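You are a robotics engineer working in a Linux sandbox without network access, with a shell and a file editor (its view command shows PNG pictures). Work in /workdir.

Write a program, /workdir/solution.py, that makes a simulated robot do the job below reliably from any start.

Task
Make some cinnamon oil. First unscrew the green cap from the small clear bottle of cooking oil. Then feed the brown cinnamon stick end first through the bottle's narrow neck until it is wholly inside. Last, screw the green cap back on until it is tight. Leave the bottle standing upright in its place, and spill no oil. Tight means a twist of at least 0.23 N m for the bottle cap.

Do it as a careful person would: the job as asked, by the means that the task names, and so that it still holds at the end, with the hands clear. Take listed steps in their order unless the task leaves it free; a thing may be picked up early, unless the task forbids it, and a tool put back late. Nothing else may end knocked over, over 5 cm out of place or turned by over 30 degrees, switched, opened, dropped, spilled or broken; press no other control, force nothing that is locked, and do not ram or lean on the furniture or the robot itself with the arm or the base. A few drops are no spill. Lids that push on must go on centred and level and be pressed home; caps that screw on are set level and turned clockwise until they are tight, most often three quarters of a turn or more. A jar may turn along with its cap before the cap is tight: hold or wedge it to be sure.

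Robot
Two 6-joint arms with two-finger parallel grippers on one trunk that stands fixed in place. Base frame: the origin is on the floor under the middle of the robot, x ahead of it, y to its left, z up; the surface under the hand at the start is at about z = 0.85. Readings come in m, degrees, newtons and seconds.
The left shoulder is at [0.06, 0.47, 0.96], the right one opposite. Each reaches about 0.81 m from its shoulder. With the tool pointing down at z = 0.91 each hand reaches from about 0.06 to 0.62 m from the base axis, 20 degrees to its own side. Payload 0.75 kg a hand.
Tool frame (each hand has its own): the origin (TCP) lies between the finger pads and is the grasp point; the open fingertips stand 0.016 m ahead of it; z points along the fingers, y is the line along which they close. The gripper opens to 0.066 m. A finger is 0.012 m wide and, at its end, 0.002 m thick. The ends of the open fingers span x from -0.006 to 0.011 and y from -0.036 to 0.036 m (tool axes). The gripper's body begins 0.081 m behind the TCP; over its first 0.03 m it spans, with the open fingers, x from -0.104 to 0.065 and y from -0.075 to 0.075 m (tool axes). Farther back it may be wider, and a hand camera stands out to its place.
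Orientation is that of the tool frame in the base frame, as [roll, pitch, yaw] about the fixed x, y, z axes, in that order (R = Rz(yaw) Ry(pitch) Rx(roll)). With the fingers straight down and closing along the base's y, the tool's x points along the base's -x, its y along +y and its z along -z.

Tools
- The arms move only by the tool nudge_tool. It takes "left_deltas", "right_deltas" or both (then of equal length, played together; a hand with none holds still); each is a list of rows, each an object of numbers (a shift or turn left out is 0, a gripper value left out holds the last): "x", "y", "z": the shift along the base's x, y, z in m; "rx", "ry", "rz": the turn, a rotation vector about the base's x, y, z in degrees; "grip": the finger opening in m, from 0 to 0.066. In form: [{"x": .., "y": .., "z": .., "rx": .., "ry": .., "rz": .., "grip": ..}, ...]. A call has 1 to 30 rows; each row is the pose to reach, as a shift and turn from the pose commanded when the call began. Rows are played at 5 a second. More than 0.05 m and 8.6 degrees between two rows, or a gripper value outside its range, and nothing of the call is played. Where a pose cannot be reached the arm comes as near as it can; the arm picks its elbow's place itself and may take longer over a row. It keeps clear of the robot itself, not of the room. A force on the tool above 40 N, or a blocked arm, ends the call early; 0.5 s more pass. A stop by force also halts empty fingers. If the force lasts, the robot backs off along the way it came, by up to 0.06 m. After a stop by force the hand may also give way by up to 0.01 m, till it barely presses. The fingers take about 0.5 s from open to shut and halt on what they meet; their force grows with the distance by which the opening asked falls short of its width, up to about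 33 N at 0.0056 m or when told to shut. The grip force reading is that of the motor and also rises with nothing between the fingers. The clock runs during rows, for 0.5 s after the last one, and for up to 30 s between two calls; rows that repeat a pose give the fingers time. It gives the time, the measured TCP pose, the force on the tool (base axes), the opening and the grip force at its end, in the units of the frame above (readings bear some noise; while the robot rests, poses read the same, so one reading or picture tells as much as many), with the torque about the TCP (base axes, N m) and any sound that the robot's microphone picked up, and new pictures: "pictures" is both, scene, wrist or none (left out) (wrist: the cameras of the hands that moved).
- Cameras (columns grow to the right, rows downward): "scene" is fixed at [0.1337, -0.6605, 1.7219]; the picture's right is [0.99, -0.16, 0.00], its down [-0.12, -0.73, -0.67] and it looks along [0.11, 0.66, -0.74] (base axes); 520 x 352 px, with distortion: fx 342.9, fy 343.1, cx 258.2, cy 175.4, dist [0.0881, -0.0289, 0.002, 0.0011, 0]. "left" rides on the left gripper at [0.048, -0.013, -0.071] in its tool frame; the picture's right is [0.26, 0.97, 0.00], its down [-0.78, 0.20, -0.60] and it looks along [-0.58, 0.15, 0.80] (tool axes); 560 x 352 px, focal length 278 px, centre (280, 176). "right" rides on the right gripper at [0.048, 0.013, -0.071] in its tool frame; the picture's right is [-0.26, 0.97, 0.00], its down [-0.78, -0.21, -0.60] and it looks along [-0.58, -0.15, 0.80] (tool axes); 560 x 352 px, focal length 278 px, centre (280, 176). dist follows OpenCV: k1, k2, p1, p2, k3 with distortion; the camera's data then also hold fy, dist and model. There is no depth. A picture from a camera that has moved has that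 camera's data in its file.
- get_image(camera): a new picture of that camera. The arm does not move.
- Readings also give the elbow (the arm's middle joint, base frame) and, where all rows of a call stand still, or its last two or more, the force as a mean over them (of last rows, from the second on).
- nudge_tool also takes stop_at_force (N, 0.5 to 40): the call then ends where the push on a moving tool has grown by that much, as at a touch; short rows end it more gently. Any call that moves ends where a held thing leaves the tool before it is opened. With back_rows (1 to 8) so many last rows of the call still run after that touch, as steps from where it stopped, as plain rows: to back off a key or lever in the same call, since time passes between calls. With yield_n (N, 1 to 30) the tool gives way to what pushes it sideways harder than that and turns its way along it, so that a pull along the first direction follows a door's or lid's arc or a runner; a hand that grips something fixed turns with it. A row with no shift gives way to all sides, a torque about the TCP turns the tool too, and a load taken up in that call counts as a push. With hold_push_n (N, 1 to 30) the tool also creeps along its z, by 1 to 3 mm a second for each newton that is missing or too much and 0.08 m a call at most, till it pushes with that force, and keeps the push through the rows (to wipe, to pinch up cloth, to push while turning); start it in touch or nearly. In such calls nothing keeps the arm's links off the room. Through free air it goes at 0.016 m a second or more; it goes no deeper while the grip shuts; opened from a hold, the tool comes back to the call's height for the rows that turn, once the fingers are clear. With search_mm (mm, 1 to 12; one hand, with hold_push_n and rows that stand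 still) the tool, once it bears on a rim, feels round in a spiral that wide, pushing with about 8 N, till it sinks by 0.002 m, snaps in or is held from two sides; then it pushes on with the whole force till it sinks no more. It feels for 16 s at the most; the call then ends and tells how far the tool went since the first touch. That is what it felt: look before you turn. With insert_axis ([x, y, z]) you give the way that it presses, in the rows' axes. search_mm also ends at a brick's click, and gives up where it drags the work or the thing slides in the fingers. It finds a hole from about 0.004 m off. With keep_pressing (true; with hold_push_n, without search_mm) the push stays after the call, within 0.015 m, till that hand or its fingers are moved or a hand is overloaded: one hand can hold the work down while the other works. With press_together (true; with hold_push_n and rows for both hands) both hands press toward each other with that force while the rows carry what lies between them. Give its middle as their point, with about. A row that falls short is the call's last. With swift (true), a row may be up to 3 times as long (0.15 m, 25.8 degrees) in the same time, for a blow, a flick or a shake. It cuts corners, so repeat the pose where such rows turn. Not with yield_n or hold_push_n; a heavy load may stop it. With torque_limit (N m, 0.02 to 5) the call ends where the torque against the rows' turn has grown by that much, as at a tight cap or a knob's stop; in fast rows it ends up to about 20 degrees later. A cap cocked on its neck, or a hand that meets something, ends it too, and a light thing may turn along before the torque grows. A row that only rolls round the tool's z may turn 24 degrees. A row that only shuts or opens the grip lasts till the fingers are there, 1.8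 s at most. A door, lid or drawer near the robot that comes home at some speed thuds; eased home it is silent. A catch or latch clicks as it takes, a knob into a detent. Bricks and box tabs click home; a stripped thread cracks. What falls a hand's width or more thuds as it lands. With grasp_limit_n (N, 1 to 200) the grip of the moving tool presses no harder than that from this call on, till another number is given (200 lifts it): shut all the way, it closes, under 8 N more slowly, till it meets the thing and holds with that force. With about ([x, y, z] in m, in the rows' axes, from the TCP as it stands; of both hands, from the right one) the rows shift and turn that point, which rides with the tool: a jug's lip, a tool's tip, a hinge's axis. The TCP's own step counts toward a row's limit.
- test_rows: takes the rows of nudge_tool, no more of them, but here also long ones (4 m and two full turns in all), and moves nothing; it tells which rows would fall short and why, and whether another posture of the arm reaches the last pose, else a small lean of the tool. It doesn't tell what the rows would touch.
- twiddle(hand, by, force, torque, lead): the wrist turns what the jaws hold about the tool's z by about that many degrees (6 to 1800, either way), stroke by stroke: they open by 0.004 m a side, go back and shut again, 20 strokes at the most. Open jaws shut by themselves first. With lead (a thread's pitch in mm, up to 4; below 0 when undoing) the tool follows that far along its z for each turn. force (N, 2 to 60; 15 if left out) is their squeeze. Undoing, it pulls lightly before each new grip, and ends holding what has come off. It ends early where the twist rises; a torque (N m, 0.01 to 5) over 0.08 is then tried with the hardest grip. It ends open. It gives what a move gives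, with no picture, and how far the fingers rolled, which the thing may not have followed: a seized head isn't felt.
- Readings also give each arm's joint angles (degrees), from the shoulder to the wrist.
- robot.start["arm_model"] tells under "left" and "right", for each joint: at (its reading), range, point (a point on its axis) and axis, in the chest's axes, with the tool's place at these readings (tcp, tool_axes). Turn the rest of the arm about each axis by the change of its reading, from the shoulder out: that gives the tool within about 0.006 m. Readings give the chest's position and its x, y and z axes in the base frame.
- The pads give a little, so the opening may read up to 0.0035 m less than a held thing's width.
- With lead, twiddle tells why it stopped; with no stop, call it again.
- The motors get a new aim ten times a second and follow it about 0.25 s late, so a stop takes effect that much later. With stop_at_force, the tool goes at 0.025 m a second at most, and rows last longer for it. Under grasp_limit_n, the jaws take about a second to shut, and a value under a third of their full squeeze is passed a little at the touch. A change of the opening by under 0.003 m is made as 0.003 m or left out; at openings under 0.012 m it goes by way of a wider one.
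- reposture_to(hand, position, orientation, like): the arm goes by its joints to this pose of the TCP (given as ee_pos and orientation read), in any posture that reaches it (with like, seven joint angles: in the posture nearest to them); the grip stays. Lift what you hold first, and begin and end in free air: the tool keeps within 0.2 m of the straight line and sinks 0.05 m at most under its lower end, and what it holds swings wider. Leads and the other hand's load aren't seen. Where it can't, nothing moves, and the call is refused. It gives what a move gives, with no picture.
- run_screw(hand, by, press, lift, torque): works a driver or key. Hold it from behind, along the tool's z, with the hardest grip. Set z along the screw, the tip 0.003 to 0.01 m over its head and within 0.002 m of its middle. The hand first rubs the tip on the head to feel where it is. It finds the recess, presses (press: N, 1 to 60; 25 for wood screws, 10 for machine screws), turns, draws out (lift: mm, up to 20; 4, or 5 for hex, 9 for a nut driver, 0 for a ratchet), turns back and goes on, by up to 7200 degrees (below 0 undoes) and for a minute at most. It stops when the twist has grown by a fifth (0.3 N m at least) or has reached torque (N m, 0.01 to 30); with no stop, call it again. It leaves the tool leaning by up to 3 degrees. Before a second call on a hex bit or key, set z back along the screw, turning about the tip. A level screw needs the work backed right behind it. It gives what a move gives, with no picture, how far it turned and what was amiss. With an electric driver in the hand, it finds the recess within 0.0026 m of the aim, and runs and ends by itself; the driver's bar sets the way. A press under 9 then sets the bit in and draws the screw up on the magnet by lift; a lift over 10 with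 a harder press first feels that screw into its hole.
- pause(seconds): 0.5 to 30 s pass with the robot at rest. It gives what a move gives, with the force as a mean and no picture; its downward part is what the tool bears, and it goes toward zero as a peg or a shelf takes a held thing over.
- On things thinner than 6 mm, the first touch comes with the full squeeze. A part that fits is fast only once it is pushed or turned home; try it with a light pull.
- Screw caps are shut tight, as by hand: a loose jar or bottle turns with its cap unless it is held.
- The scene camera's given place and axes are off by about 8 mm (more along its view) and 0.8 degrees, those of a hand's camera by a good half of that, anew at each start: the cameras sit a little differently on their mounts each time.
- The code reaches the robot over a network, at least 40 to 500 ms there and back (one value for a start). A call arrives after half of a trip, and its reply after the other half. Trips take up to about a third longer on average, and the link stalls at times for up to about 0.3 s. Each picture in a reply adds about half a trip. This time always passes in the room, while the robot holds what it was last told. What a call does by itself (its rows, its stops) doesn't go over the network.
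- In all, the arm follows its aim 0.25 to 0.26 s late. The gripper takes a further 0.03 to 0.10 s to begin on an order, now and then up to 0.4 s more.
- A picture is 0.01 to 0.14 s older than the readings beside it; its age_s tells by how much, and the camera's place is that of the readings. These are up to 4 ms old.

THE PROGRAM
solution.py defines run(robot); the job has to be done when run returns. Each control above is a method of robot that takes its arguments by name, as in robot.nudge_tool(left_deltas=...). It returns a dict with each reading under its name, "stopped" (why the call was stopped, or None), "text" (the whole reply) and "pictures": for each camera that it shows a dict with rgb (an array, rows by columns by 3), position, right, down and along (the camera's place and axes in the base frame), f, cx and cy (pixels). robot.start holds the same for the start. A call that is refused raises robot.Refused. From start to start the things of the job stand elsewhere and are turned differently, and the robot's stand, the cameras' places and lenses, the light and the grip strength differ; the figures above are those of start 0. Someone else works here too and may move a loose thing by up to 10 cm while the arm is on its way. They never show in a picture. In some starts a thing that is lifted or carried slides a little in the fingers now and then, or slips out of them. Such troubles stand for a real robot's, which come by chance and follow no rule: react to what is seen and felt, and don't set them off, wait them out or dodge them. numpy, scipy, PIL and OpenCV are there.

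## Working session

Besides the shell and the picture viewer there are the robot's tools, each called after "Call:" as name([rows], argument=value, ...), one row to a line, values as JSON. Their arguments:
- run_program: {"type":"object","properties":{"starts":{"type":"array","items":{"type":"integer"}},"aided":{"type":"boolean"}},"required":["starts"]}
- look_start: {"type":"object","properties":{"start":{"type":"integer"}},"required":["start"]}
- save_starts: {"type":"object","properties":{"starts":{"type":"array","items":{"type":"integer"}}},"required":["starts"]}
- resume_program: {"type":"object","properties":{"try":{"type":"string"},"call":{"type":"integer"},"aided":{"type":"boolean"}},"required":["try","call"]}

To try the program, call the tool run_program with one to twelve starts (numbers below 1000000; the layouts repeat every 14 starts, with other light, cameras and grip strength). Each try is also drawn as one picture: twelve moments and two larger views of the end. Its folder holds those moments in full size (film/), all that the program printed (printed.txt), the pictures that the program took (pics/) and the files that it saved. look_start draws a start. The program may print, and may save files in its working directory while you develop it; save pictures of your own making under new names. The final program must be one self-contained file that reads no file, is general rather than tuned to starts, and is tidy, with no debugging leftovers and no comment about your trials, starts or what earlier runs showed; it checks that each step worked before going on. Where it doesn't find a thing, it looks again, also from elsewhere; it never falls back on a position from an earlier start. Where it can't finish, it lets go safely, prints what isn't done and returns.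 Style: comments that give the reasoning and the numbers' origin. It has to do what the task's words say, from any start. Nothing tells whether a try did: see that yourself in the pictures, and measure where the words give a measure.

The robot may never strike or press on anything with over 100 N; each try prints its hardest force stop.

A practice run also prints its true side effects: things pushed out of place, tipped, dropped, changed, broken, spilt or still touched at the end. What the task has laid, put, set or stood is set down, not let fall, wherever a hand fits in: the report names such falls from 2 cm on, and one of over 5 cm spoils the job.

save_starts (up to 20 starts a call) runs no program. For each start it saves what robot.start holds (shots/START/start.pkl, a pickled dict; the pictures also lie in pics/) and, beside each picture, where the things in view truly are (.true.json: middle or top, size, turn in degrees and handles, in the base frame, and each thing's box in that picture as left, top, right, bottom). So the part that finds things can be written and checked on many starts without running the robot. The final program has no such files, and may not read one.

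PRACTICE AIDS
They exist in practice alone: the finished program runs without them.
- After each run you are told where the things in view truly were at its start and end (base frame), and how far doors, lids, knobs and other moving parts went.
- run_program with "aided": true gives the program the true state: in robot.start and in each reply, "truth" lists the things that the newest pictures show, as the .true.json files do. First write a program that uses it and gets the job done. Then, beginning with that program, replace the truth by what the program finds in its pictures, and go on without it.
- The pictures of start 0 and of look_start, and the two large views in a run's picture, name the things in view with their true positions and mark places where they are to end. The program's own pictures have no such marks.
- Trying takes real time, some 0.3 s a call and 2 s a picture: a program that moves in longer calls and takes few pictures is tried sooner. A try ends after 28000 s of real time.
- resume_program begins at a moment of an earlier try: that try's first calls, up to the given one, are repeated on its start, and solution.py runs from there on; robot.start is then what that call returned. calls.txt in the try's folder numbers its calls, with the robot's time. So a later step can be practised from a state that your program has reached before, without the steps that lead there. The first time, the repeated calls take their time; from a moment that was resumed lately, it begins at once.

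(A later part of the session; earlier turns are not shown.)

```bash
cd /workdir/dev; cat p2_vision.py
```

```text
# ---------------------------------------------------------------- pictures

class View:
    """A picture together with the best known pose of its camera."""

    def __init__(self, picture, origin=None, axes=None):
        self.rgb = np.asarray(picture["rgb"])
        self.origin = np.array(picture["position"], float) if origin is None else origin
        self.axes = (np.column_stack([picture[k] for k in ("right", "down", "along")])
                     if axes is None else axes)
        self.focal = np.array([picture["f"], picture.get("fy", picture["f"])], float)
        # Pixel centres lie at whole array indices, half a pixel short of the given centre.
        self.centre = np.array([picture["cx"], picture["cy"]], float) - 0.5
        self.dist = np.array(picture.get("dist", np.zeros(5)), float)

    def local(self, points):
        return (np.asarray(points) - self.origin) @ self.axes

    def project(self, points):
        c = self.local(points)
        xy = c[..., :2] / np.maximum(c[..., 2:], 1e-3)
        if self.dist.any():
            k1, k2, p1, p2, k3 = self.dist
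            x, y = xy[..., 0], xy[..., 1]
            r2 = x * x + y * y
            radial = 1 + r2 * (k1 + r2 * (k2 + r2 * k3))
            xy = np.stack([x * radial + 2 * p1 * x * y + p2 * (r2 + 2 * x * x),
                           y * radial + p1 * (r2 + 2 * y * y) + 2 * p2 * x * y], -1)
        return self.centre + self.focal * xy

    def ray(self, pixels):
        xy = (np.asarray(pixels, float) - self.centre) / self.focal
        if self.dist.any():
            xy = cv2.undistortPoints(xy.reshape(-1, 1, 2), np.eye(3), self.dist).reshape(xy.shape)
        return unit(np.concatenate([xy, np.ones_like(xy[..., :1])], -1) @ self.axes.T)

    def on_level(self, pixels, z):
        """Where the pixels' rays meet the level plane at height z."""
        d = self.ray(pixels)
        return self.origin + d * (z - self.origin[2]) / np.minimum(d[..., 2:], -1e-3)

    def inside(self, pixels, margin=2):
        size = np.array(self.rgb.shape[1::-1])
        return np.all((pixels >= margin) & (pixels <= size - 1 - margin), axis=-1)

    def pixels_per_m(self, point):
        return self.focal[0] / max(self.local(point)[2], 1e-3)

    def smooth(self, sigma=0.7):
        return cv2.GaussianBlur(self.rgb.astype(np.float32), (0, 0), sigma)


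def sample(image, pixels):
    return map_coordinates(image, [pixels[..., 1], pixels[..., 0]], order=1, mode="nearest")


def find_peaks(measure, pixels, normals, reach):
    """Along each normal, the place within `reach` pixels where `measure` is greatest,
    to a fraction of a pixel, and how great it is there."""
    steps = np.arange(-reach, reach + 0.01, 0.25)
    value = measure(pixels[:, None] + normals[:, None] * steps[None, :, None], normals[:, None])
    peak = value.max(1)
    near = np.abs(steps - steps[value.argmax(1)][:, None]) < 2
    weight = np.maximum(value - 0.5 * peak[:, None], 0) * near
    offset = (weight * steps).sum(1) / np.maximum(weight.sum(1), 1e-9)
    return pixels + normals * offset[:, None], peak


def find_edges(image, pixels, normals, reach):
    """Where `image` rises most steeply along each normal, and by how much."""
    return find_peaks(lambda at, n: sample(image, at + 0.75 * n) - sample(image, at - 0.75 * n), pixels, normals, reach)


def normals_of(view, points, tangents):
    """The points' pixels, and the normals there of the curves along `tangents`."""
    pixels = view.project(points)
    along = unit(view.project(points + 1e-4 * tangents) - pixels)
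    return pixels, np.column_stack([along[:, 1], -along[:, 0]])


def softened(gaps, scale):
    """Misfits whose squares grow only slowly beyond `scale` (Cauchy), so that stray edges count little."""
    return np.sign(gaps) * scale * np.sqrt(np.log1p((gaps / scale) ** 2))


def blobs(mask, least):
    """Pixel coordinates of each connected patch of at least `least` pixels."""
    count, labels, stats, _ = cv2.connectedComponentsWithStats(mask.astype(np.uint8))
    return [np.argwhere(labels == i)[:, ::-1].astype(float)
            for i in range(1, count) if stats[i, cv2.CC_STAT_AREA] >= least]


# ---- the fingers: they tell how a hand's camera really sits on its mount

def finger_outline(opening):
    """Points on the three straight edges by which each finger stands out against the
    counter (tool frame), their tangents, and the finger's side. The figures are a fit
    to 80 pictures with differently mounted cameras, to 0.1 pixel."""
    points, tangents, sides = [], [], []
    for side in (-1, 1):
        y = side * (opening / 2 - 0.00013)
        for start, way, lengths in (
                ([-0.0007, y, 0.016], [1, 0, 0], np.linspace(0.0012, 0.0088, 8)),
                ([-0.0007, y, 0.016], [0.323, -side * 0.081, 1], -np.linspace(0.002, 0.035, 16)),
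                ([0.0093, y + side * 0.00175, 0.016], [0.2, side * 0.436, -1], np.linspace(0.002, 0.028, 16))):
            points.append(np.array(start) + np.outer(lengths, way))
            tangents += [unit(way)] * len(lengths)
            sides += [side] * len(lengths)
    return np.vstack(points), np.array(tangents), np.array(sides)[:, None]


def fit_mount(pictures, origin, axes):
    """The camera's true place and axes in the tool frame, from pictures of the empty
    fingers [(picture, opening)], and the share of edge points that agree with it."""
    def view_at(picture, error):
        return View(picture, origin + error[:3], turn(error[3:]) @ axes)

    greys = [View(picture).smooth().mean(2) + 10 for picture, _ in pictures]
    # The mount is up to 15 mm off: try every shift, scoring dark inside and light outside.
    steps = np.arange(-0.018, 0.0181, 0.0012)
    shifts = np.stack(np.meshgrid(steps, steps, steps), -1).reshape(-1, 3)
    score = 0
    for (picture, opening), grey in zip(pictures, greys):
        points, tangents, sides = (a[::2] for a in finger_outline(opening))
        view = view_at(picture, np.zeros(6))
        out = 3 * sides * normals_of(view, points, tangents)[1]
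        pixels, shade = view.project(points - shifts[:, None]), np.log(grey)
        score = score + np.clip(sample(shade, pixels + out) - sample(shade, pixels - out), -0.4, 0.4).mean(1)
    error = np.r_[shifts[np.argmax(score)], 0, 0, 0]
    for reach in (6, 4, 2, 2):
        seen = []
        for (picture, opening), grey in zip(pictures, greys):
            points, tangents, sides = finger_outline(opening)
            pixels, normals = normals_of(view_at(picture, error), points, tangents)
            edges, rise = find_edges(grey, pixels, normals * sides, reach)
            seen.append((picture, points[rise > 8], edges[rise > 8], normals[rise > 8]))

        def misfit(e):
            gaps = [((view_at(picture, e).project(points) - edges) * normals).sum(1) / 0.4
                    for picture, points, edges, normals in seen]
            return np.concatenate(gaps + [e[:3] / 0.006, e[3:] / 0.2])
        fit = least_squares(misfit, error, x_scale="jac", loss="cauchy", f_scale=1.5)
        error = fit.x
    agree = np.sum(np.abs(fit.fun[:-6]) < 2.5) / (len(points) * len(pictures))
    return origin + error[:3], turn(error[3:]) @ axes, agree


# ---- the green cap

def greenness(rgb):
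    """Rises from 0 on greys in proportion to the green in a pixel, glare or not."""
    return rgb[..., 1] - 0.5 * (rgb[..., 0] + rgb[..., 2])


def green_mask(view, level=0.13):
    rgb = view.smooth(0.8)
    return (rgb[..., 1] - np.maximum(rgb[..., 0], rgb[..., 2])) / (rgb[..., 1] + 20) > level


def cap_outline(eye, centre, axis=UP):
    """Points on the outline of the cap's green outside as seen from `eye`, their
    tangents, and which of them lie on the rim of its open side."""
    a, b = across(axis)
    phi = np.linspace(0, 2 * np.pi, 72, endpoint=False)[:, None]
    out, round_ = a * np.cos(phi) + b * np.sin(phi), b * np.cos(phi) - a * np.sin(phi)
    facing, parts = out @ (eye - centre) > CAP_R, []
    for end in (1, -1):
        edge = facing != (end * (eye - centre) @ axis > CAP_H / 2)
        parts.append((centre + CAP_R * out[edge] + end * CAP_H / 2 * axis, round_[edge], np.full(edge.sum(), end < 0)))
    x, y = (eye - centre) @ a, (eye - centre) @ b
    if np.hypot(x, y) > CAP_R:
        for side in (-1, 1):
            phi = np.arctan2(y, x) + side * np.arccos(CAP_R / np.hypot(x, y))
            wall = centre + CAP_R * (a * np.cos(phi) + b * np.sin(phi))
            parts.append((wall + np.outer(np.linspace(-0.4, 0.4, 8) * CAP_H, axis), np.tile(axis, (8, 1)), np.zeros(8, bool)))
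    return [np.concatenate(p) for p in zip(*parts)]


def outward(view, centre, axis):
    """As cap_outline, with the outline's outward normals in the picture for its tangents."""
    points, tangents, rim = cap_outline(view.origin, centre, axis)
    pixels, normals = normals_of(view, points, tangents)
    return points, normals * np.sign(((pixels - pixels.mean(0)) * normals).sum(1))[:, None], rim


def fit_cap(view, centre, axis=None, play=0.05):
    """Moves the cap's outline onto the picture's green edges, by about `play` at most up or down. Gives its
    middle, its axis and the share of the outline that lies on such an edge. With a guess of the `axis` it is
    free to tilt; else it is level on the bottle, where the green tamper ring blurs its lower rim."""
    image, start = -greenness(view.smooth()), centre
    axis, sway, rim_weight = (UP, 1e-3, 0.2) if axis is None else (axis, 20.0, 1.0)
    for reach in (6, 6, 4, 3, 2, 2):
        points, normals, rim = outward(view, centre, axis)
        pixels = view.project(points)
        edges, rise = find_edges(image, pixels, normals, reach)
        weights = np.where(rim, rim_weight, 1.0)
        used = weights * (rise > 2.5) * view.inside(pixels, reach + 1)

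        def gaps(x):
            moved = centre + x[:3] + (points - centre) @ turn(x[3:] * sway @ across(axis)).T
            return ((view.project(moved) - edges) * normals).sum(1)
        x = least_squares(lambda x: np.r_[softened(gaps(x) * used, reach / 4), x[:3] / 0.05, x[3:], (centre + x[:3] - start)[2] / play],
                          np.zeros(5), x_scale=[1e-3, 1e-3, 1e-3, 0.1, 0.1]).x
        share = np.sum(used * (np.abs(gaps(x)) < 1.2)) / weights.sum()
        centre, axis = centre + x[:3], turn(x[3:] * sway @ across(axis)) @ axis
    return centre, axis, share


def caps_in(view):
    """Middles of the upright caps that a hand camera's picture shows whole, clearest first.
    Lit from above the cap is a strong green; its wall alone is dull and streaked with glints."""
    found = []
    for level in (0.13, 0.07, 0.045):
        mask = cv2.morphologyEx(green_mask(view, level).astype(np.uint8), cv2.MORPH_CLOSE, np.ones((3, 3)))
        for blob in blobs(mask, 120):
            hull = cv2.moments(cv2.convexHull(blob.astype(np.float32)))
            if not view.inside(blob).all() or len(blob) < 0.6 * hull["m00"] or hull["m00"] < 100:
                continue        # cut off, or hollow like the bare tamper ring
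            # Its apparent size gives its distance.
            way, distance = view.ray(np.array([hull["m10"], hull["m01"]]) / hull["m00"]), 0.15
            for _ in range(3):
                outline = view.project(cap_outline(view.origin, view.origin + distance * way)[0])
                distance *= np.sqrt(cv2.contourArea(cv2.convexHull(outline.astype(np.float32))) / hull["m00"])
            if 0.05 < distance < 0.6:
                found.append(fit_cap(view, view.origin + distance * way))
    return [centre for centre, _, share in sorted(found, key=lambda f: -f[2]) if share > 0.55]


def on_counter(p):
    """Whether p is over the part of the counter that the hands can work on."""
    return 0.12 < p[0] < 0.70 and -0.50 < p[1] < 0.55


def cap_spots(view, z):
    """Places where the picture may show the cap with its middle at height z, likeliest first."""
    green, found = greenness(view.smooth()), []
    for blob in blobs(green_mask(view, 0.11), 12):
        centre = view.on_level(blob.mean(0), z)
        if on_counter(centre):
            outline = view.project(cap_outline(view.origin, centre)[0])
            size = len(blob) / cv2.contourArea(cv2.convexHull(outline.astype(np.float32)))
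            if 0.3 < size < 2.2:
                # The cap's mirror image in the steel is far paler than the cap.
                found.append((np.mean(sample(green, blob)) * min(size, 1 / size) ** 0.5, centre))
    return [centre for _, centre in sorted(found, key=lambda f: -f[0])]


def fallen_cap(view):
    """The middle and axis of the fallen cap in a close, slanting view; or None. If it lies flat,
    the axis points to its closed side. If it lies on its side, that cannot be told."""
    green, fits = greenness(view.smooth()), []
    steps = np.arange(-0.018, 0.0181, 0.0012)
    shifts = np.stack(np.meshgrid(steps, steps, [0.0]), -1).reshape(-1, 3)
    rests = [(UP, COUNTER + CAP_H / 2), (UP, STAND + CAP_H / 2)] + [(flat(h), COUNTER + CAP_R) for h in range(0, 180, 15)]
    for spot in cap_spots(view, COUNTER + CAP_H / 2)[:2]:
        for axis, z in rests:
            centre = view.on_level(view.project(spot), z)
            points, normals, _ = outward(view, centre, axis)
            pixels = view.project(points + shifts[:, None])
            score = np.clip(sample(green, pixels - 2 * normals) - sample(green, pixels + 2 * normals), 0, 12).mean(1)
            fits.append((score.max(), centre + shifts[np.argmax(score)], axis))
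    if not fits:
        return None
    _, centre, axis = max(fits, key=lambda fit: fit[0])
    fitted, tilted, share = fit_cap(view, centre, None if axis[2] else axis, play=0.002)
    dbg("fallen", np.round([f[0] for f in fits], 1), (fitted * 1e3).round(), tilted.round(2), round(share, 2))
    if share < 0.55:
        return None
    if not axis[2]:
        return fitted, unit(at_height(tilted, 0))
    # The open side has a lit rim, and the inner wall beyond it is less than half as bright.
    out = np.array([flat(heading_of(centre - view.origin) + aside) for aside in range(-40, 41, 5)])
    rim, within = (np.median(sample(view.smooth(0.5).mean(2), view.project(fitted + CAP_H / 2 * UP + radius * out)))
                   for radius in (CAP_R - 0.0013, CAP_R - 0.005))
    dbg("face", round(within / rim, 2))
    return fitted, UP if within > 0.7 * rim else -UP


# ---- the gripped bottle: its label, the oil's level and its shoulder tell whether it slides

def wall_pixels(view, middle):
    """A grid on the near side of the bottle, in rows from below the fingers up to the neck."""
    out = np.array([flat(heading_of(view.origin - middle) + aside) for aside in range(-60, 61, 3)])
    return view.project(middle + BOTTLE_R * out + np.arange(-0.04, 0.08, 0.0007)[:, None, None] * UP)


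def likeness(before, now, pixels):
    """How well the edges on that grid match in two pictures: over 0.6 where only the
    room behind the bottle has changed, under 0.15 once it has slid by 3 mm."""
    old, new = (np.tanh(np.diff(sample(np.log(view.smooth().mean(2) + 20), pixels), axis=0) / 0.05).ravel()
                for view in (before, now))
    return unit(old) @ unit(new)


# ---- the green tamper ring: it stays on the clear neck and marks the open mouth

def find_ring(view, near, within, play=0.002, least=0.5):
    """The middle of the ring, sought up to `within` from `near` at the standing bottle's height
    and then let move up or down by about `play`; None if less than the share `least` of it shows."""
    # From below it is no longer green but black against the ceiling, with four times the contrast.
    image = greenness(view.smooth()) if view.origin[2] > RING_Z else -view.smooth().mean(2) / 4
    phi = np.linspace(0, 2 * np.pi, 40, endpoint=False)
    out = np.column_stack([np.cos(phi), np.sin(phi), 0 * phi])
    tangents = np.cross(UP, out)
    # The far half shows only faintly through the neck, and a held cap may hide it.
    weights = np.where(out @ unit(at_height(view.origin - near, 0)) > -0.2, 1.0, 0.3)
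    width = 0.003 * view.pixels_per_m(at_height(near, RING_Z)) + 0.5

    def ridge(at, n):
        return sample(image, at) - np.maximum(sample(image, at + width * n), sample(image, at - width * n))

    steps = np.arange(-within, within, 0.0012)
    centres = at_height(near, RING_Z) + np.stack(np.meshgrid(steps, steps, [0.0]), -1).reshape(-1, 3)
    centres = centres[view.inside(view.project(centres), 6)]
    if not len(centres):
        return None
    normals = normals_of(view, at_height(near, RING_Z) + RING_R * out, tangents)[1]
    score = np.clip(ridge(view.project(centres[:, None] + RING_R * out[::2]), normals[::2]), -4, 14) @ weights[::2]
    centre = centres[np.argmax(score)]
    for reach in (4, 3, 2, 2):
        points = centre + RING_R * out
        pixels, normals = normals_of(view, points, tangents)
        ridges, height = find_peaks(ridge, pixels, normals, reach)
        used = weights * (height > 4) * view.inside(pixels, reach + 1)

        def gaps(d):
            return ((view.project(points + d) - ridges) * normals).sum(1)
        fit = least_squares(lambda d: np.r_[softened(gaps(d) * used, 0.7), d / 0.05, (centre[2] + d[2] - RING_Z) / play],
                            np.zeros(3), x_scale=1e-3)
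        share = np.sum(used * (np.abs(gaps(fit.x)) < 1.2)) / weights.sum()
        centre = centre + fit.x
    dbg("ring", centre, round(share, 2))
    return centre if share > least else None


# ---- the cinnamon stick

def redness(rgb):
    return (rgb[..., 0] - rgb[..., 1]) / (rgb[..., 0] + 20)


def hue(rgb):
    """Where green lies between blue (0) and red (1): 0.25 to 0.35 on the stick in 40 scene
    pictures, under 0.2 on pink and red things, over 0.4 on the oil and on pale wood."""
    return (rgb[..., 1] - rgb[..., 2]) / np.maximum(rgb[..., 0] - rgb[..., 2], 1)


def stick_at(view, middle, way):
    """Whether most of the stick's expected middle line is brown, give or take half its width."""
    line = middle + np.linspace(-0.035, 0.035, 15)[:, None, None] * way
    pixels = view.project(line + np.linspace(-0.5, 0.5, 5)[:, None] * STICK_W * unit(np.cross(middle - view.origin, way)))
    return np.mean(sample(redness(view.smooth()), pixels).max(1) > 0.13) > 0.7


def sticks_in(view):
    """Sticks that the picture may show on the counter, likeliest first: (middle, direction)."""
    rgb, found = view.smooth(0.6), []
    for level in (0.30, 0.21, 0.13):      # glare pales the stick; its mirror image widens it
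        for blob in blobs(redness(rgb) > level, 15):
            if not view.inside(blob).all() or view.ray(blob)[:, 2].max() > -0.2:
                continue
            points = view.on_level(blob, COUNTER + STICK_H / 2)
            spread, ways = np.linalg.eigh(np.cov(points[:, :2].T))
            way, middle, width = at_height(ways[:, 1], 0), points.mean(0), np.sqrt(12 * max(spread[0], 0))
            way *= np.sign(way @ (middle - view.origin)) or 1
            off_colour = abs(hue(rgb[blob[:, 1].astype(int), blob[:, 0].astype(int)].mean(0)) - 0.31) / 0.04
            if not 0.005 < width < 0.034 or off_colour > 4:
                continue
            # The far end shows crisply by its top rim; the near one is hollow and runs into its mirror image.
            far, near = ((view.on_level(blob, COUNTER + STICK_H) - middle) @ way).max(), ((points - middle) @ way).min()
            doubt = np.hypot((far - near - STICK_L) / 0.007, off_colour) + max(0, width - 0.018) / 0.004
            if doubt < 4:
                found.append((doubt, middle + (far - STICK_L / 2) * way, way))
            # One that stands on end looks like one that points away from the camera: the far end is its top.
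            top = view.on_level(blob, COUNTER + STICK_L)
            middle = top[top @ way > (top @ way).max() - STICK_W].mean(0) - STICK_L / 2 * UP
            if stick_at(view, middle, UP):
                found.append((4 + off_colour, middle, UP))
    found = [f[1:] for f in sorted(found, key=lambda f: f[0]) if on_counter(f[1])]
    return [f for i, f in enumerate(found) if all(np.linalg.norm(f[0] - g[0]) > 0.03 for g in found[:i])]


def confirmed(stick, view):
    """The stick's middle and direction, bettered by a second picture; None if that doesn't show it there.
    Glare on an end shifts a find by up to 10 mm along the stick."""
    for middle, way in sticks_in(view):
        if np.linalg.norm(middle - stick[0]) < 0.015 and abs(way @ stick[1]) > 0.98:
            return (middle + stick[0]) / 2, way
    return None


def hanging_stick(view, grip, tip):
    """Two pixels on the middle line of the stick that is expected to run from `grip` (just
    clear of the fingers) to `tip`; the second is its free end. None if it isn't seen."""
    rgb = view.smooth(0.6)
    image = np.clip(redness(rgb), 0, 0.3) * np.exp(-((hue(rgb) - 0.31) / 0.16) ** 2)
    top, end = view.project(np.array([grip, tip]))
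    scale, length = view.pixels_per_m(tip), np.linalg.norm(end - top)
    half = (STICK_W + STICK_H) / 4 * scale

    def contrast(at, n):
        return (sample(image, at + 0.45 * half * n) + sample(image, at - 0.45 * half * n)
                - sample(image, at + 1.6 * half * n) - sample(image, at - 1.6 * half * n)) / 2

    # It may have swung or slid in the fingers: try lines up to 40 degrees and 15 mm off.
    swung = np.arctan2(*(end - top)[::-1]) + np.radians(np.arange(-40, 41, 2.0))
    ways = np.column_stack([np.cos(swung), np.sin(swung)])[:, None, None]
    normals = ways[..., ::-1] * [1, -1]
    lines = (top + normals * np.arange(-0.015 * scale, 0.015 * scale)[:, None, None]
             + ways * np.linspace(0, 0.75 * length, 16)[:, None])
    score = contrast(lines, normals).mean(2)
    i, j = np.unravel_index(np.argmax(score), score.shape)
    top, way, normal = lines[i, j, 0], ways[i, 0, 0], normals[i, 0, 0]
    if score[i, j] < 0.06:
        return None
    # The end is where the middle line stops looking like the stick.
    steps = np.arange(0, length + 0.025 * scale, 0.5)
    brown = sum(sample(image, top + way * steps[:, None] + k * half * normal) for k in (-0.4, 0, 0.4)) / 3
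    own = np.median(brown[steps < 0.6 * length])
    reach = steps[np.argmax(np.cumsum(np.minimum(brown, own) - own / 2))]
    # Its two edges give the middle line to a fraction of a pixel.
    steps = np.linspace(0.05, 0.92, 24) * reach
    line, normals = top + way * steps[:, None], np.tile(normal, (24, 1))
    (one, rise), (other, fall) = (find_edges(-image, line + side * half * normal, side * normals, 4) for side in (1, -1))
    offsets, used = ((one + other) / 2 - line) @ normal, np.minimum(rise, fall) > 0.1 * own
    if used.sum() < 8:
        return None
    a, b = least_squares(lambda x: softened((x[0] + x[1] * steps / reach - offsets)[used], 0.5), [0.0, 0.0]).x
    return np.array([top + a * normal, top + reach * way + (a + b) * normal])


def stick_inside(view, bottle):
    """Whether a view from below shows the stick afloat in the open bottle: against the
    ceiling, its top stands out of the oil into the shoulder, and the neck is clear."""
    red = redness(view.smooth())
    sideways = np.linspace(-0.016, 0.016, 17)[:, None, None] * flat(heading_of(bottle - view.origin) + 90)
    shoulder, neck = (sample(red, view.project(at_height(bottle, RING_Z) + sideways + np.linspace(*heights, 10)[:, None] * UP))
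                      for heights in ((-0.038, -0.026), (0.01, 0.026)))
    brown = np.median([shoulder, neck]) + 0.08        # the stick covers less than half of either
    dbg("inside", np.mean(shoulder > brown).round(2), np.mean(neck > brown).round(2))
    return np.mean(shoulder > brown) > 0.06 and np.mean(neck > brown) < 0.15
```

```bash
cd /workdir/dev; cat p3_arm.py; cat tail.py; cat x7.py; cat x5.py
```

```text
# ---------------------------------------------------------------- the arms

JOINTS = [0, 1, 3, 4, 5, 6]     # the third of the seven readings belongs to no joint
STILL = 0.04                    # degrees; a smaller move of a joint is left out
# The hand in its tool frame: the body with its camera and the wrist; and a finger, from its pad outward.
BODY = np.array([[x, y, z] for x in np.linspace(-0.104, 0.07, 6) for y in np.linspace(-0.075, 0.075, 5) for z in (-0.081, -0.13)]
                + [[x, y, z] for x in (-0.04, 0.04) for y in (-0.04, 0.04) for z in (-0.17, -0.22)])
FINGER = np.array([[x, y, z] for x in (-0.01, 0.015) for y, z in ((0.003, 0.016), (0.017, -0.015), (0.03, -0.05))])


class Link:
    """The robot, and its newest readings."""

    def __init__(self, robot):
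        self.robot, self.reading, self.arms = robot, robot.start, []

    def call(self, control, **arguments):
        try:
            reply = getattr(self.robot, control)(**arguments)
        except self.robot.Refused as refusal:
            raise Refusal(f"the robot refused {control}: {refusal}") from None
        if "left_ee_pos" in reply:
            self.reading = reply
        if reply["stopped"]:
            for arm in self.arms:
                arm.aim = arm.joints()      # a stop makes the measured poses the commanded ones
            raise Trouble(reply["stopped"])
        return reply

    def scene(self):
        return View(self.call("get_image", camera="scene")["pictures"]["scene"])


class Arm:
    """One arm. All poses are true ones, as far as the calibration knows them: the
    joints' zeros are off by up to 4 degrees, which is most of the readings' error."""

    def __init__(self, link, hand):
        self.link, self.hand = link, hand
        link.arms.append(self)
        start = link.robot.start
        model, chest = start["arm_model"][hand], np.array(start["chest position"])
        self.home = np.array(model["at"])[JOINTS]
        self.limits = np.array(model["range"])[JOINTS]
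        self.pivots = np.array(model["point"])[JOINTS] + chest
        self.axes = unit(np.array(model["axis"])[JOINTS])
        self.tcp = np.array(model["tcp"]) + chest
        self.tool_axes = Rotation.from_matrix(np.array(model["tool_axes"]).T).as_matrix()
        self.shoulder = self.pivots[1]
        self.hand_sign = np.sign(self.axes[0, 2])       # the two arms mirror each other
        self.zero, self.shift, self.mount_shift = np.zeros(6), np.zeros(3), np.zeros(3)
        self.load = np.zeros((0, 3))                    # points of a held thing, in the tool frame
        self.aim = self.joints()                        # the joint angles last commanded
        self.learnt = np.zeros((2, 6))                  # corrections to band() in the present posture
        picture = View(start["pictures"][hand])
        p, R = self.read_pose()
        self.mount = R.T @ (picture.origin - p), Rotation.from_matrix(R.T @ picture.axes).as_matrix()

    # ---- kinematics

    def chain(self, q):
        """Tool place and axes, and each joint's pivot and axis, at joint angles q."""
        R, t, pivots, axes = np.eye(3), np.zeros(3), [], []
        for pivot, axis, step in zip(self.pivots, self.axes, turn(self.axes * (q - self.home)[:, None])):
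            pivots.append(R @ pivot + t)
            axes.append(R @ axis)
            t = t + R @ (pivot - step @ pivot)
            R = R @ step
        return R @ self.tcp + t, R @ self.tool_axes, np.array(pivots), np.array(axes)

    def _gap(self, q, p, R):
        """Pose error at q (a radian counts as the hand's length, 0.2 m) and its Jacobian per degree."""
        here, axes_here, pivots, axes = self.chain(q)
        gap = np.r_[p - here, 0.2 * np.radians(turn_of(R @ axes_here.T))]
        return gap, np.radians(np.vstack([np.cross(axes, here - pivots).T, 0.2 * axes.T]))

    def solve_near(self, p, R, q):
        """Joint readings, found from q on, at which the tool truly has this pose; or None."""
        for _ in range(40):
            gap, J = self._gap(q + self.zero, p - self.shift, R)
            if np.linalg.norm(gap) < 3e-5:
                return q
            step = np.linalg.solve(J.T @ J + 3e-9 * np.eye(6), J.T @ gap)
            q = np.clip(q + step * min(1, 25 / np.abs(step).max()), self.limits[:, 0] + 2, self.limits[:, 1] - 2)
        return None

    def solve(self, p, R):
        """As solve_near, in the posture whose forearm is least rolled; where that is
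        nearly a tie, in the one whose wrist is bent as at the start."""
        waist = self.heading(p) * self.hand_sign
        found = [self.solve_near(p, R, np.array([waist, 10, 90, roll, pitch, spin], float))
                 for roll, pitch, spin in ((0, 60, 0), (0, -50, 0), (0, 60, 140), (0, 60, -140),
                                           (0, -50, 140), (0, -50, -140))]
        return min((q for q in found if q is not None), key=lambda q: abs(q[3]) + 0.1 * abs(q[5]) + 50 * (q[4] < 0), default=None)

    def shape(self):
        """Points all over the hand and what it holds, in the tool frame."""
        finger = FINGER + [0, self.opening() / 2, 0]
        return np.vstack([BODY, finger, finger * [1, -1, 1], self.load])

    def hull(self, q):
        """The same points at joint readings q."""
        p, R = self.pose(q)
        return p + self.shape() @ R.T

    def heading(self, p):
        return heading_of(p - self.shoulder)

    # ---- readings

    def read(self, name):
        return self.link.reading[f"{self.hand}_{name}"]

    def read_pose(self):
        return np.array(self.read("ee_pos")), Rotation.from_euler("xyz", self.read("orientation"), degrees=True).as_matrix()

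    def joints(self):
        """The joint readings; the finer reading of the tool's pose undoes their rounding."""
        q = np.array(self.read("joint angles"))[JOINTS]
        gap, J = self._gap(q, *self.read_pose())
        return q + np.linalg.solve(J.T @ J + 1e-5 * np.eye(6), J.T @ gap)

    def pose(self, q=None):
        p, R = self.chain((self.joints() if q is None else q) + self.zero)[:2]
        return p + self.shift, R

    def opening(self):
        return self.read("gripper_width")

    def grips(self, widths):
        return widths[0] < self.opening() < widths[1] and self.read("gripper_force") > 5

    def view(self, picture, q):
        p, R = self.pose(q)
        return View(picture, p + R @ (self.mount[0] + self.mount_shift), R @ self.mount[1])

    def picture(self, grip=None):
        """A picture at rest, and the joint readings."""
        self.play([self.command(self.joints())] * (1 if grip is None else 3), grip, pictures="wrist")
        return self.link.reading["pictures"][self.hand], self.joints()

    def look(self):
        return self.view(*self.picture())

    # ---- moves

    def band(self, q):
        """How far the command must lie from each joint to get it moving down and up its range: friction
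        and sag hold it until then. The figures are the means of 130 free moves."""
        reach = np.linalg.norm((self.chain(q)[0] - self.shoulder)[:2])
        return np.array([[-0.13, -0.5 - 2.9 * reach, -0.7, -0.2, -0.36, -0.18], [0.13, -0.25, 0.0, 0.2, 0.12, 0.18]])

    def command(self, q, way=0.0):
        """The command that brings joints moving `way` to q. One that is to stay is held
        midway in its band: at the edge it would creep on by half a millimetre a second."""
        low, high = self.band(q) + self.learnt
        return q + np.where(way > STILL, high, np.where(way < -STILL, low, (low + high) / 2))

    def play(self, aims, grip=None, **options):
        """Commands these joint angles one after the other."""
        steps = []
        for before, aim in zip([self.aim] + aims, aims):
            (p0, R0), (p, R) = self.chain(before)[:2], self.chain(aim)[:2]
            count = int(max(np.linalg.norm(p - p0) / 0.045, np.linalg.norm(turn_of(R @ R0.T)) / 8.3)) + 1   # a row's limits
            steps += list(np.linspace(before, aim, count + 1)[1:])
        for first in range(0, len(steps), 30):
            p0, R0 = self.chain(self.aim)[:2]
            rows = []
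            for self.aim in steps[first:first + 30]:
                p, R = self.chain(self.aim)[:2]
                rows.append(dict(zip(("x", "y", "z", "rx", "ry", "rz"), map(float, np.r_[p - p0, turn_of(R @ R0.T)]))))
            if grip is not None:
                rows[0]["grip"] = grip
            self.link.call("nudge_tool", **{f"{self.hand}_deltas": rows}, **options)

    def line(self, p, R, step):
        """Joint readings along the straight way to a pose, `step` m or 6 degrees apart."""
        q = self.joints()
        p0, R0 = self.pose(q)
        rotation = turn_of(R @ R0.T)
        count = int(np.ceil(max(np.linalg.norm(p - p0) / step, np.linalg.norm(rotation) / 6, 1e-6)))
        path = [q]
        for share in np.arange(1, count + 1) / count:
            q = self.solve_near(p0 + share * (p - p0), turn(share * rotation) @ R0, q)
            if q is None:
                raise Trouble(f"the {self.hand} hand cannot reach {np.round(p, 3)} on a straight way")
            path.append(q)

    def glide(self, p, R, step=0.02, free=False, **options):
        """Moves straight to a pose, once. After a `free` move, one that touched nothing, it notes
        how far each joint stayed behind its command: that depends on posture and load."""
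        path = self.line(p, R, step)
        ways = [path[-1] - path[0]] * (len(path) - 1) if len(path) < 6 else 3 * np.diff(path, axis=0)
        aims = [self.command(q, way) for q, way in zip(path[1:], ways)]
        self.play(aims + aims[-1:] * 3 + [self.command(path[-1])], **options)
        if free:
            q = self.joints()
            self.learnt = np.where([ways[-1] < -STILL, ways[-1] > STILL], np.clip(aims[-1] - q - self.band(q), -1.6, 1.6), self.learnt)
        dbg("go fine", self.hand, mm(self.pose()[0] - p), round(self.off(p, R)[1], 1), (path[-1] - path[0]).round(1), (self.joints() - path[-1]).round(2))

    def off(self, p, R):
        here, axes = self.pose()
        return np.linalg.norm(p - here), np.linalg.norm(turn_of(R @ axes.T))

    def move(self, p, R, within=0.003, tries=5, **options):
        """Moves straight to a pose in free air and corrects until the readings are there."""
        for _ in range(tries):
            far, turned = self.off(p, R)
            if far < within and turned < max(0.5, 400 * within):
                return
            self.glide(p, R, free=True, **options)
        if self.off(p, R)[0] > within + 0.006:
            raise Trouble(f"the {self.hand} hand did not get to {np.round(p, 3)}")

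    def travel(self, q, splits=2):
        """Goes by the joints to the readings q: straight rows stall where the wrist is stretched out."""
        self.learnt = np.zeros((2, 6))
        aim = np.clip(self.command(q, q - self.joints()), *self.limits.T)
        p, R = self.chain(aim)[:2]
        with warnings.catch_warnings():
            warnings.simplefilter("ignore")     # a level tool is in gimbal lock; any of its angle triples will do
            orientation = Rotation.from_matrix(R).as_euler("xyz", degrees=True)
        try:
            self.link.call("reposture_to", hand=self.hand, position=p.tolist(), orientation=orientation.tolist(),
                           like=np.insert(aim, 2, 0.0).tolist())
        except Refusal:
            if not splits:
                raise
            dbg("split")
            # A wide swing is refused, but its parts are not. Don't stop where the wrist is stretched out.
            stops = np.linspace(self.joints(), q, 7)[[3, 2, 4]]
            for stop in (max(stops, key=lambda stop: min(abs(stop[4]), 15)), q):
                self.travel(stop, splits - 1)
            return
        self.aim = aim
        if self.off(*self.pose(q))[0] > 0.03:
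            raise Trouble(f"the {self.hand} arm did not arrive")

    def grip(self, opening, force=None):
        """Opens or shuts the fingers where the hand is."""
        limit = {} if force is None else {"grasp_limit_n": force}
        self.play([self.aim] * 4, grip=opening, **limit)

    def lean(self, shift):
        """Has the hand press on what it touches, as if to move on by `shift`."""
        q = self.joints()
        p, R = self.pose(q)
        goal = self.line(p + shift, R, 1.0)[-1]
        self.play([self.command(goal, goal - q)])

    def twist(self, by, step):
        """Turns the downward hand about its own axis, anticlockwise from above, rising with the thread."""
        aims = []
        for turned in np.linspace(0, by, int(np.ceil(abs(by) / step)) + 1)[1:]:
            q = self.aim + [0, 0, 0, 0, 0, turned]
            p, R = self.pose(q)
            aims.append(self.solve_near(p + UP * PITCH * turned / 360, R, q))
        if any(aim is None for aim in aims):
            raise Trouble(f"the {self.hand} wrist cannot turn any farther")
        self.play(aims + aims[-1:] * 2)

    # ---- calibration

    def calibrate(self, sightings, known=None):
        """Finds the joints' zeros from sightings [(joint readings, cap's middle in camera axes)]
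        of one standing cap. Gives that cap's middle and the worst misfit, in standard errors.
        The spreads of the zeros are those of fits to 40 views an arm."""
        def misfit(x):
            gaps = []
            for q, seen in sightings:
                p, R = self.chain(q + x[:6])[:2]
                gap = ((at_height(x[9:11], CAP_Z) - p - x[6:9]) @ R - self.mount[0] - x[11:]) @ self.mount[1] - seen
                distance, way = np.linalg.norm(seen), unit(seen)
                # Sideways a picture is good to a pixel; the distance comes from the size, to 2 %.
                gaps.append((gap - way * (gap @ way)) / (0.0004 + 0.002 * distance)
                            + way * (gap @ way) / (0.001 + 0.013 * distance))
            place = np.zeros(2) if known is None else (x[9:11] - known[:2]) / 0.002
            sideways = 1e-4 if known is None else 0.008
            return np.concatenate(gaps + [x[:6] / [0.6, 0.8, 0.8, 3, 3, 3], x[6:9] / [sideways, sideways, 0.004],
                                          place, x[11:] / 0.0007])
        p, R = self.pose(sightings[-1][0])
        guess = np.r_[self.zero, self.shift, (p + R @ (self.mount[0] + self.mount[1] @ sightings[-1][1]))[:2], 0, 0, 0]
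        fit = least_squares(misfit, guess, x_scale=np.r_[np.ones(6), np.full(8, 0.005)])
        self.zero, self.shift, self.mount_shift = fit.x[:6], fit.x[6:9], fit.x[11:]
        return at_height(fit.x[9:], CAP_Z), np.linalg.norm(fit.fun[:3 * len(sightings)].reshape(-1, 3), axis=1).max()

import pickle as _pk, builtins as _bi, traceback as _tb, copy as _cp
_LOG=[]; _NOW=[0.]; _CALLS=[0]; _TRUTH=[None]; _MARKS={}
def mm(v): return None if v is None else np.round(np.asarray(v)*1e3,1)
def truth():
    t=_TRUTH[0] or []
    return ' '.join('%s(%d,%d,%d y%d t%d)'%(x['name'][:3],*np.round(np.array(x['centre'])*1e3),x['yaw'],x['tilt']) for x in t if ('cinn' in x['name'] or 'cooking' in x['name'] or (x['name']=='bottle cap' and abs(x['size'][0]-.032)<.0011 and abs(x['size'][2]-.016)<.0011)))
class _Spy:
    def __init__(s,r): s._r=r; s.start=r.start; s.Refused=r.Refused; _LOG.append(('start',{},dict(r.start)))
    def __getattr__(s,n):
        f=getattr(s._r,n)
        def g(**kw):
            _CALLS[0]+=1
            r=f(**kw); _LOG.append((n,kw,dict(r))); _NOW[0]=r.get('t',_NOW[0]); _TRUTH[0]=r.get('truth',_TRUTH[0])
            if r.get('stopped'): dbg('STOPPED',n,r['stopped'][:150])
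            for l in r.get('text','').split('\n'):
                if l.startswith(('sound','heard','micro')): dbg('SOUND',l)
            return r
        return g
_OUT=open('dbg.txt','w')
def dbg(*a):
    np.set_printoptions(suppress=True,linewidth=200,precision=4,legacy='1.25')
    _bi.print('[%d %.0fs]'%(len(_LOG)-1,_NOW[0]),*a,file=_OUT,flush=True)
def keep(tag,**kw): _LOG.append(('keep',dict(kw,tag=tag),{}))
def mark(job,name):
    dbg('=====',name,'call',_CALLS[0])
    strip=lambda o:_cp.deepcopy({k:v for k,v in o.__dict__.items() if k not in('link','left','right','first_scene')})
    _MARKS[name]=dict(job=strip(job),left=strip(job.left),right=strip(job.right),calls=_CALLS[0],start=job.link.robot.start)
_run=run
def _resume(robot):
    run_,name=RESUME[:2]; m=_pk.load(open(f'/workdir/runs/{run_}/marks.pkl','rb'))[name]
    now=robot.start; robot.start=m['start']; job=Job(robot); job.link.reading=now; _CALLS[0]=m['calls']
    job.__dict__.update(m['job']); job.left.__dict__.update(m['left']); job.right.__dict__.update(m["right"])
    for n in RESUME[2:]:
        mark(job,n); (getattr(job,n) if hasattr(job,n) else lambda: globals()[n](job))()
def run(robot):
    try: (_resume if 'RESUME' in globals() else _run)(_Spy(robot))
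    except Exception as e: dbg(_tb.format_exc()); _bi.print('FAIL',repr(e))
    finally: _pk.dump(_LOG,open('log.pkl','wb')); _pk.dump(_MARKS,open('marks.pkl','wb'))
_view=Arm.view
def _v(s,pic,q):
    v=_view(s,pic,q); p,R=s.pose(q); keep('view',hand=s.hand,origin=v.origin,axes=v.axes,q=q,p=p,R=R,pic=pic,zero=s.zero.copy(),opening=s.opening(),t=_NOW[0]); return v
Arm.view=_v
_play=Arm.play
def _p(s,aims,*a,**k):
    q0=s.joints(); a0=s.aim.copy(); r=_play(s,aims,*a,**k); keep('aim',hand=s.hand,q0=q0,a0=a0,aims=np.array(aims),q=s.joints(),t=_NOW[0],opening=s.opening()); return r
Arm.play=_p

_feed=Job.feed_stick
def _f(job):
    if not hasattr(job,'_dropped'):
        job._dropped=1
        import random
        r=random.Random(int(abs(job.left.zero[3])*1e6))
        p,R=job.stick_pose(0.03)
        job.reach(job.right,p-0.11*flat(heading_of(R[:,2])),R)
        job.right.move(p+r.uniform(.03,.05)*flat(r.uniform(0,360)),R)
        job.right.grip(0.04); job.link.call("pause",seconds=3); job.link.scene(); dbg("DROPPED",truth())
        raise Trouble("test drop")
    _feed(job)
Job.feed_stick=_f

def _drop(job):
    import random
    r=random.Random(int(abs(job.left.zero[3])*1e6))
    p=np.array([r.uniform(.3,.4),r.uniform(.25,.36),.96])
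    job.reach(job.left,p,tool(job.left.heading(p),r.choice((40,60,90)),0))
    try: job.left.grip(OPEN); job.left.grip(0.0)
    except Trouble as t: dbg(t)
    job.link.call("pause",seconds=3); job.link.scene(); dbg("DROPPED",truth())
STEPS[3]=(_drop,'drop')
```

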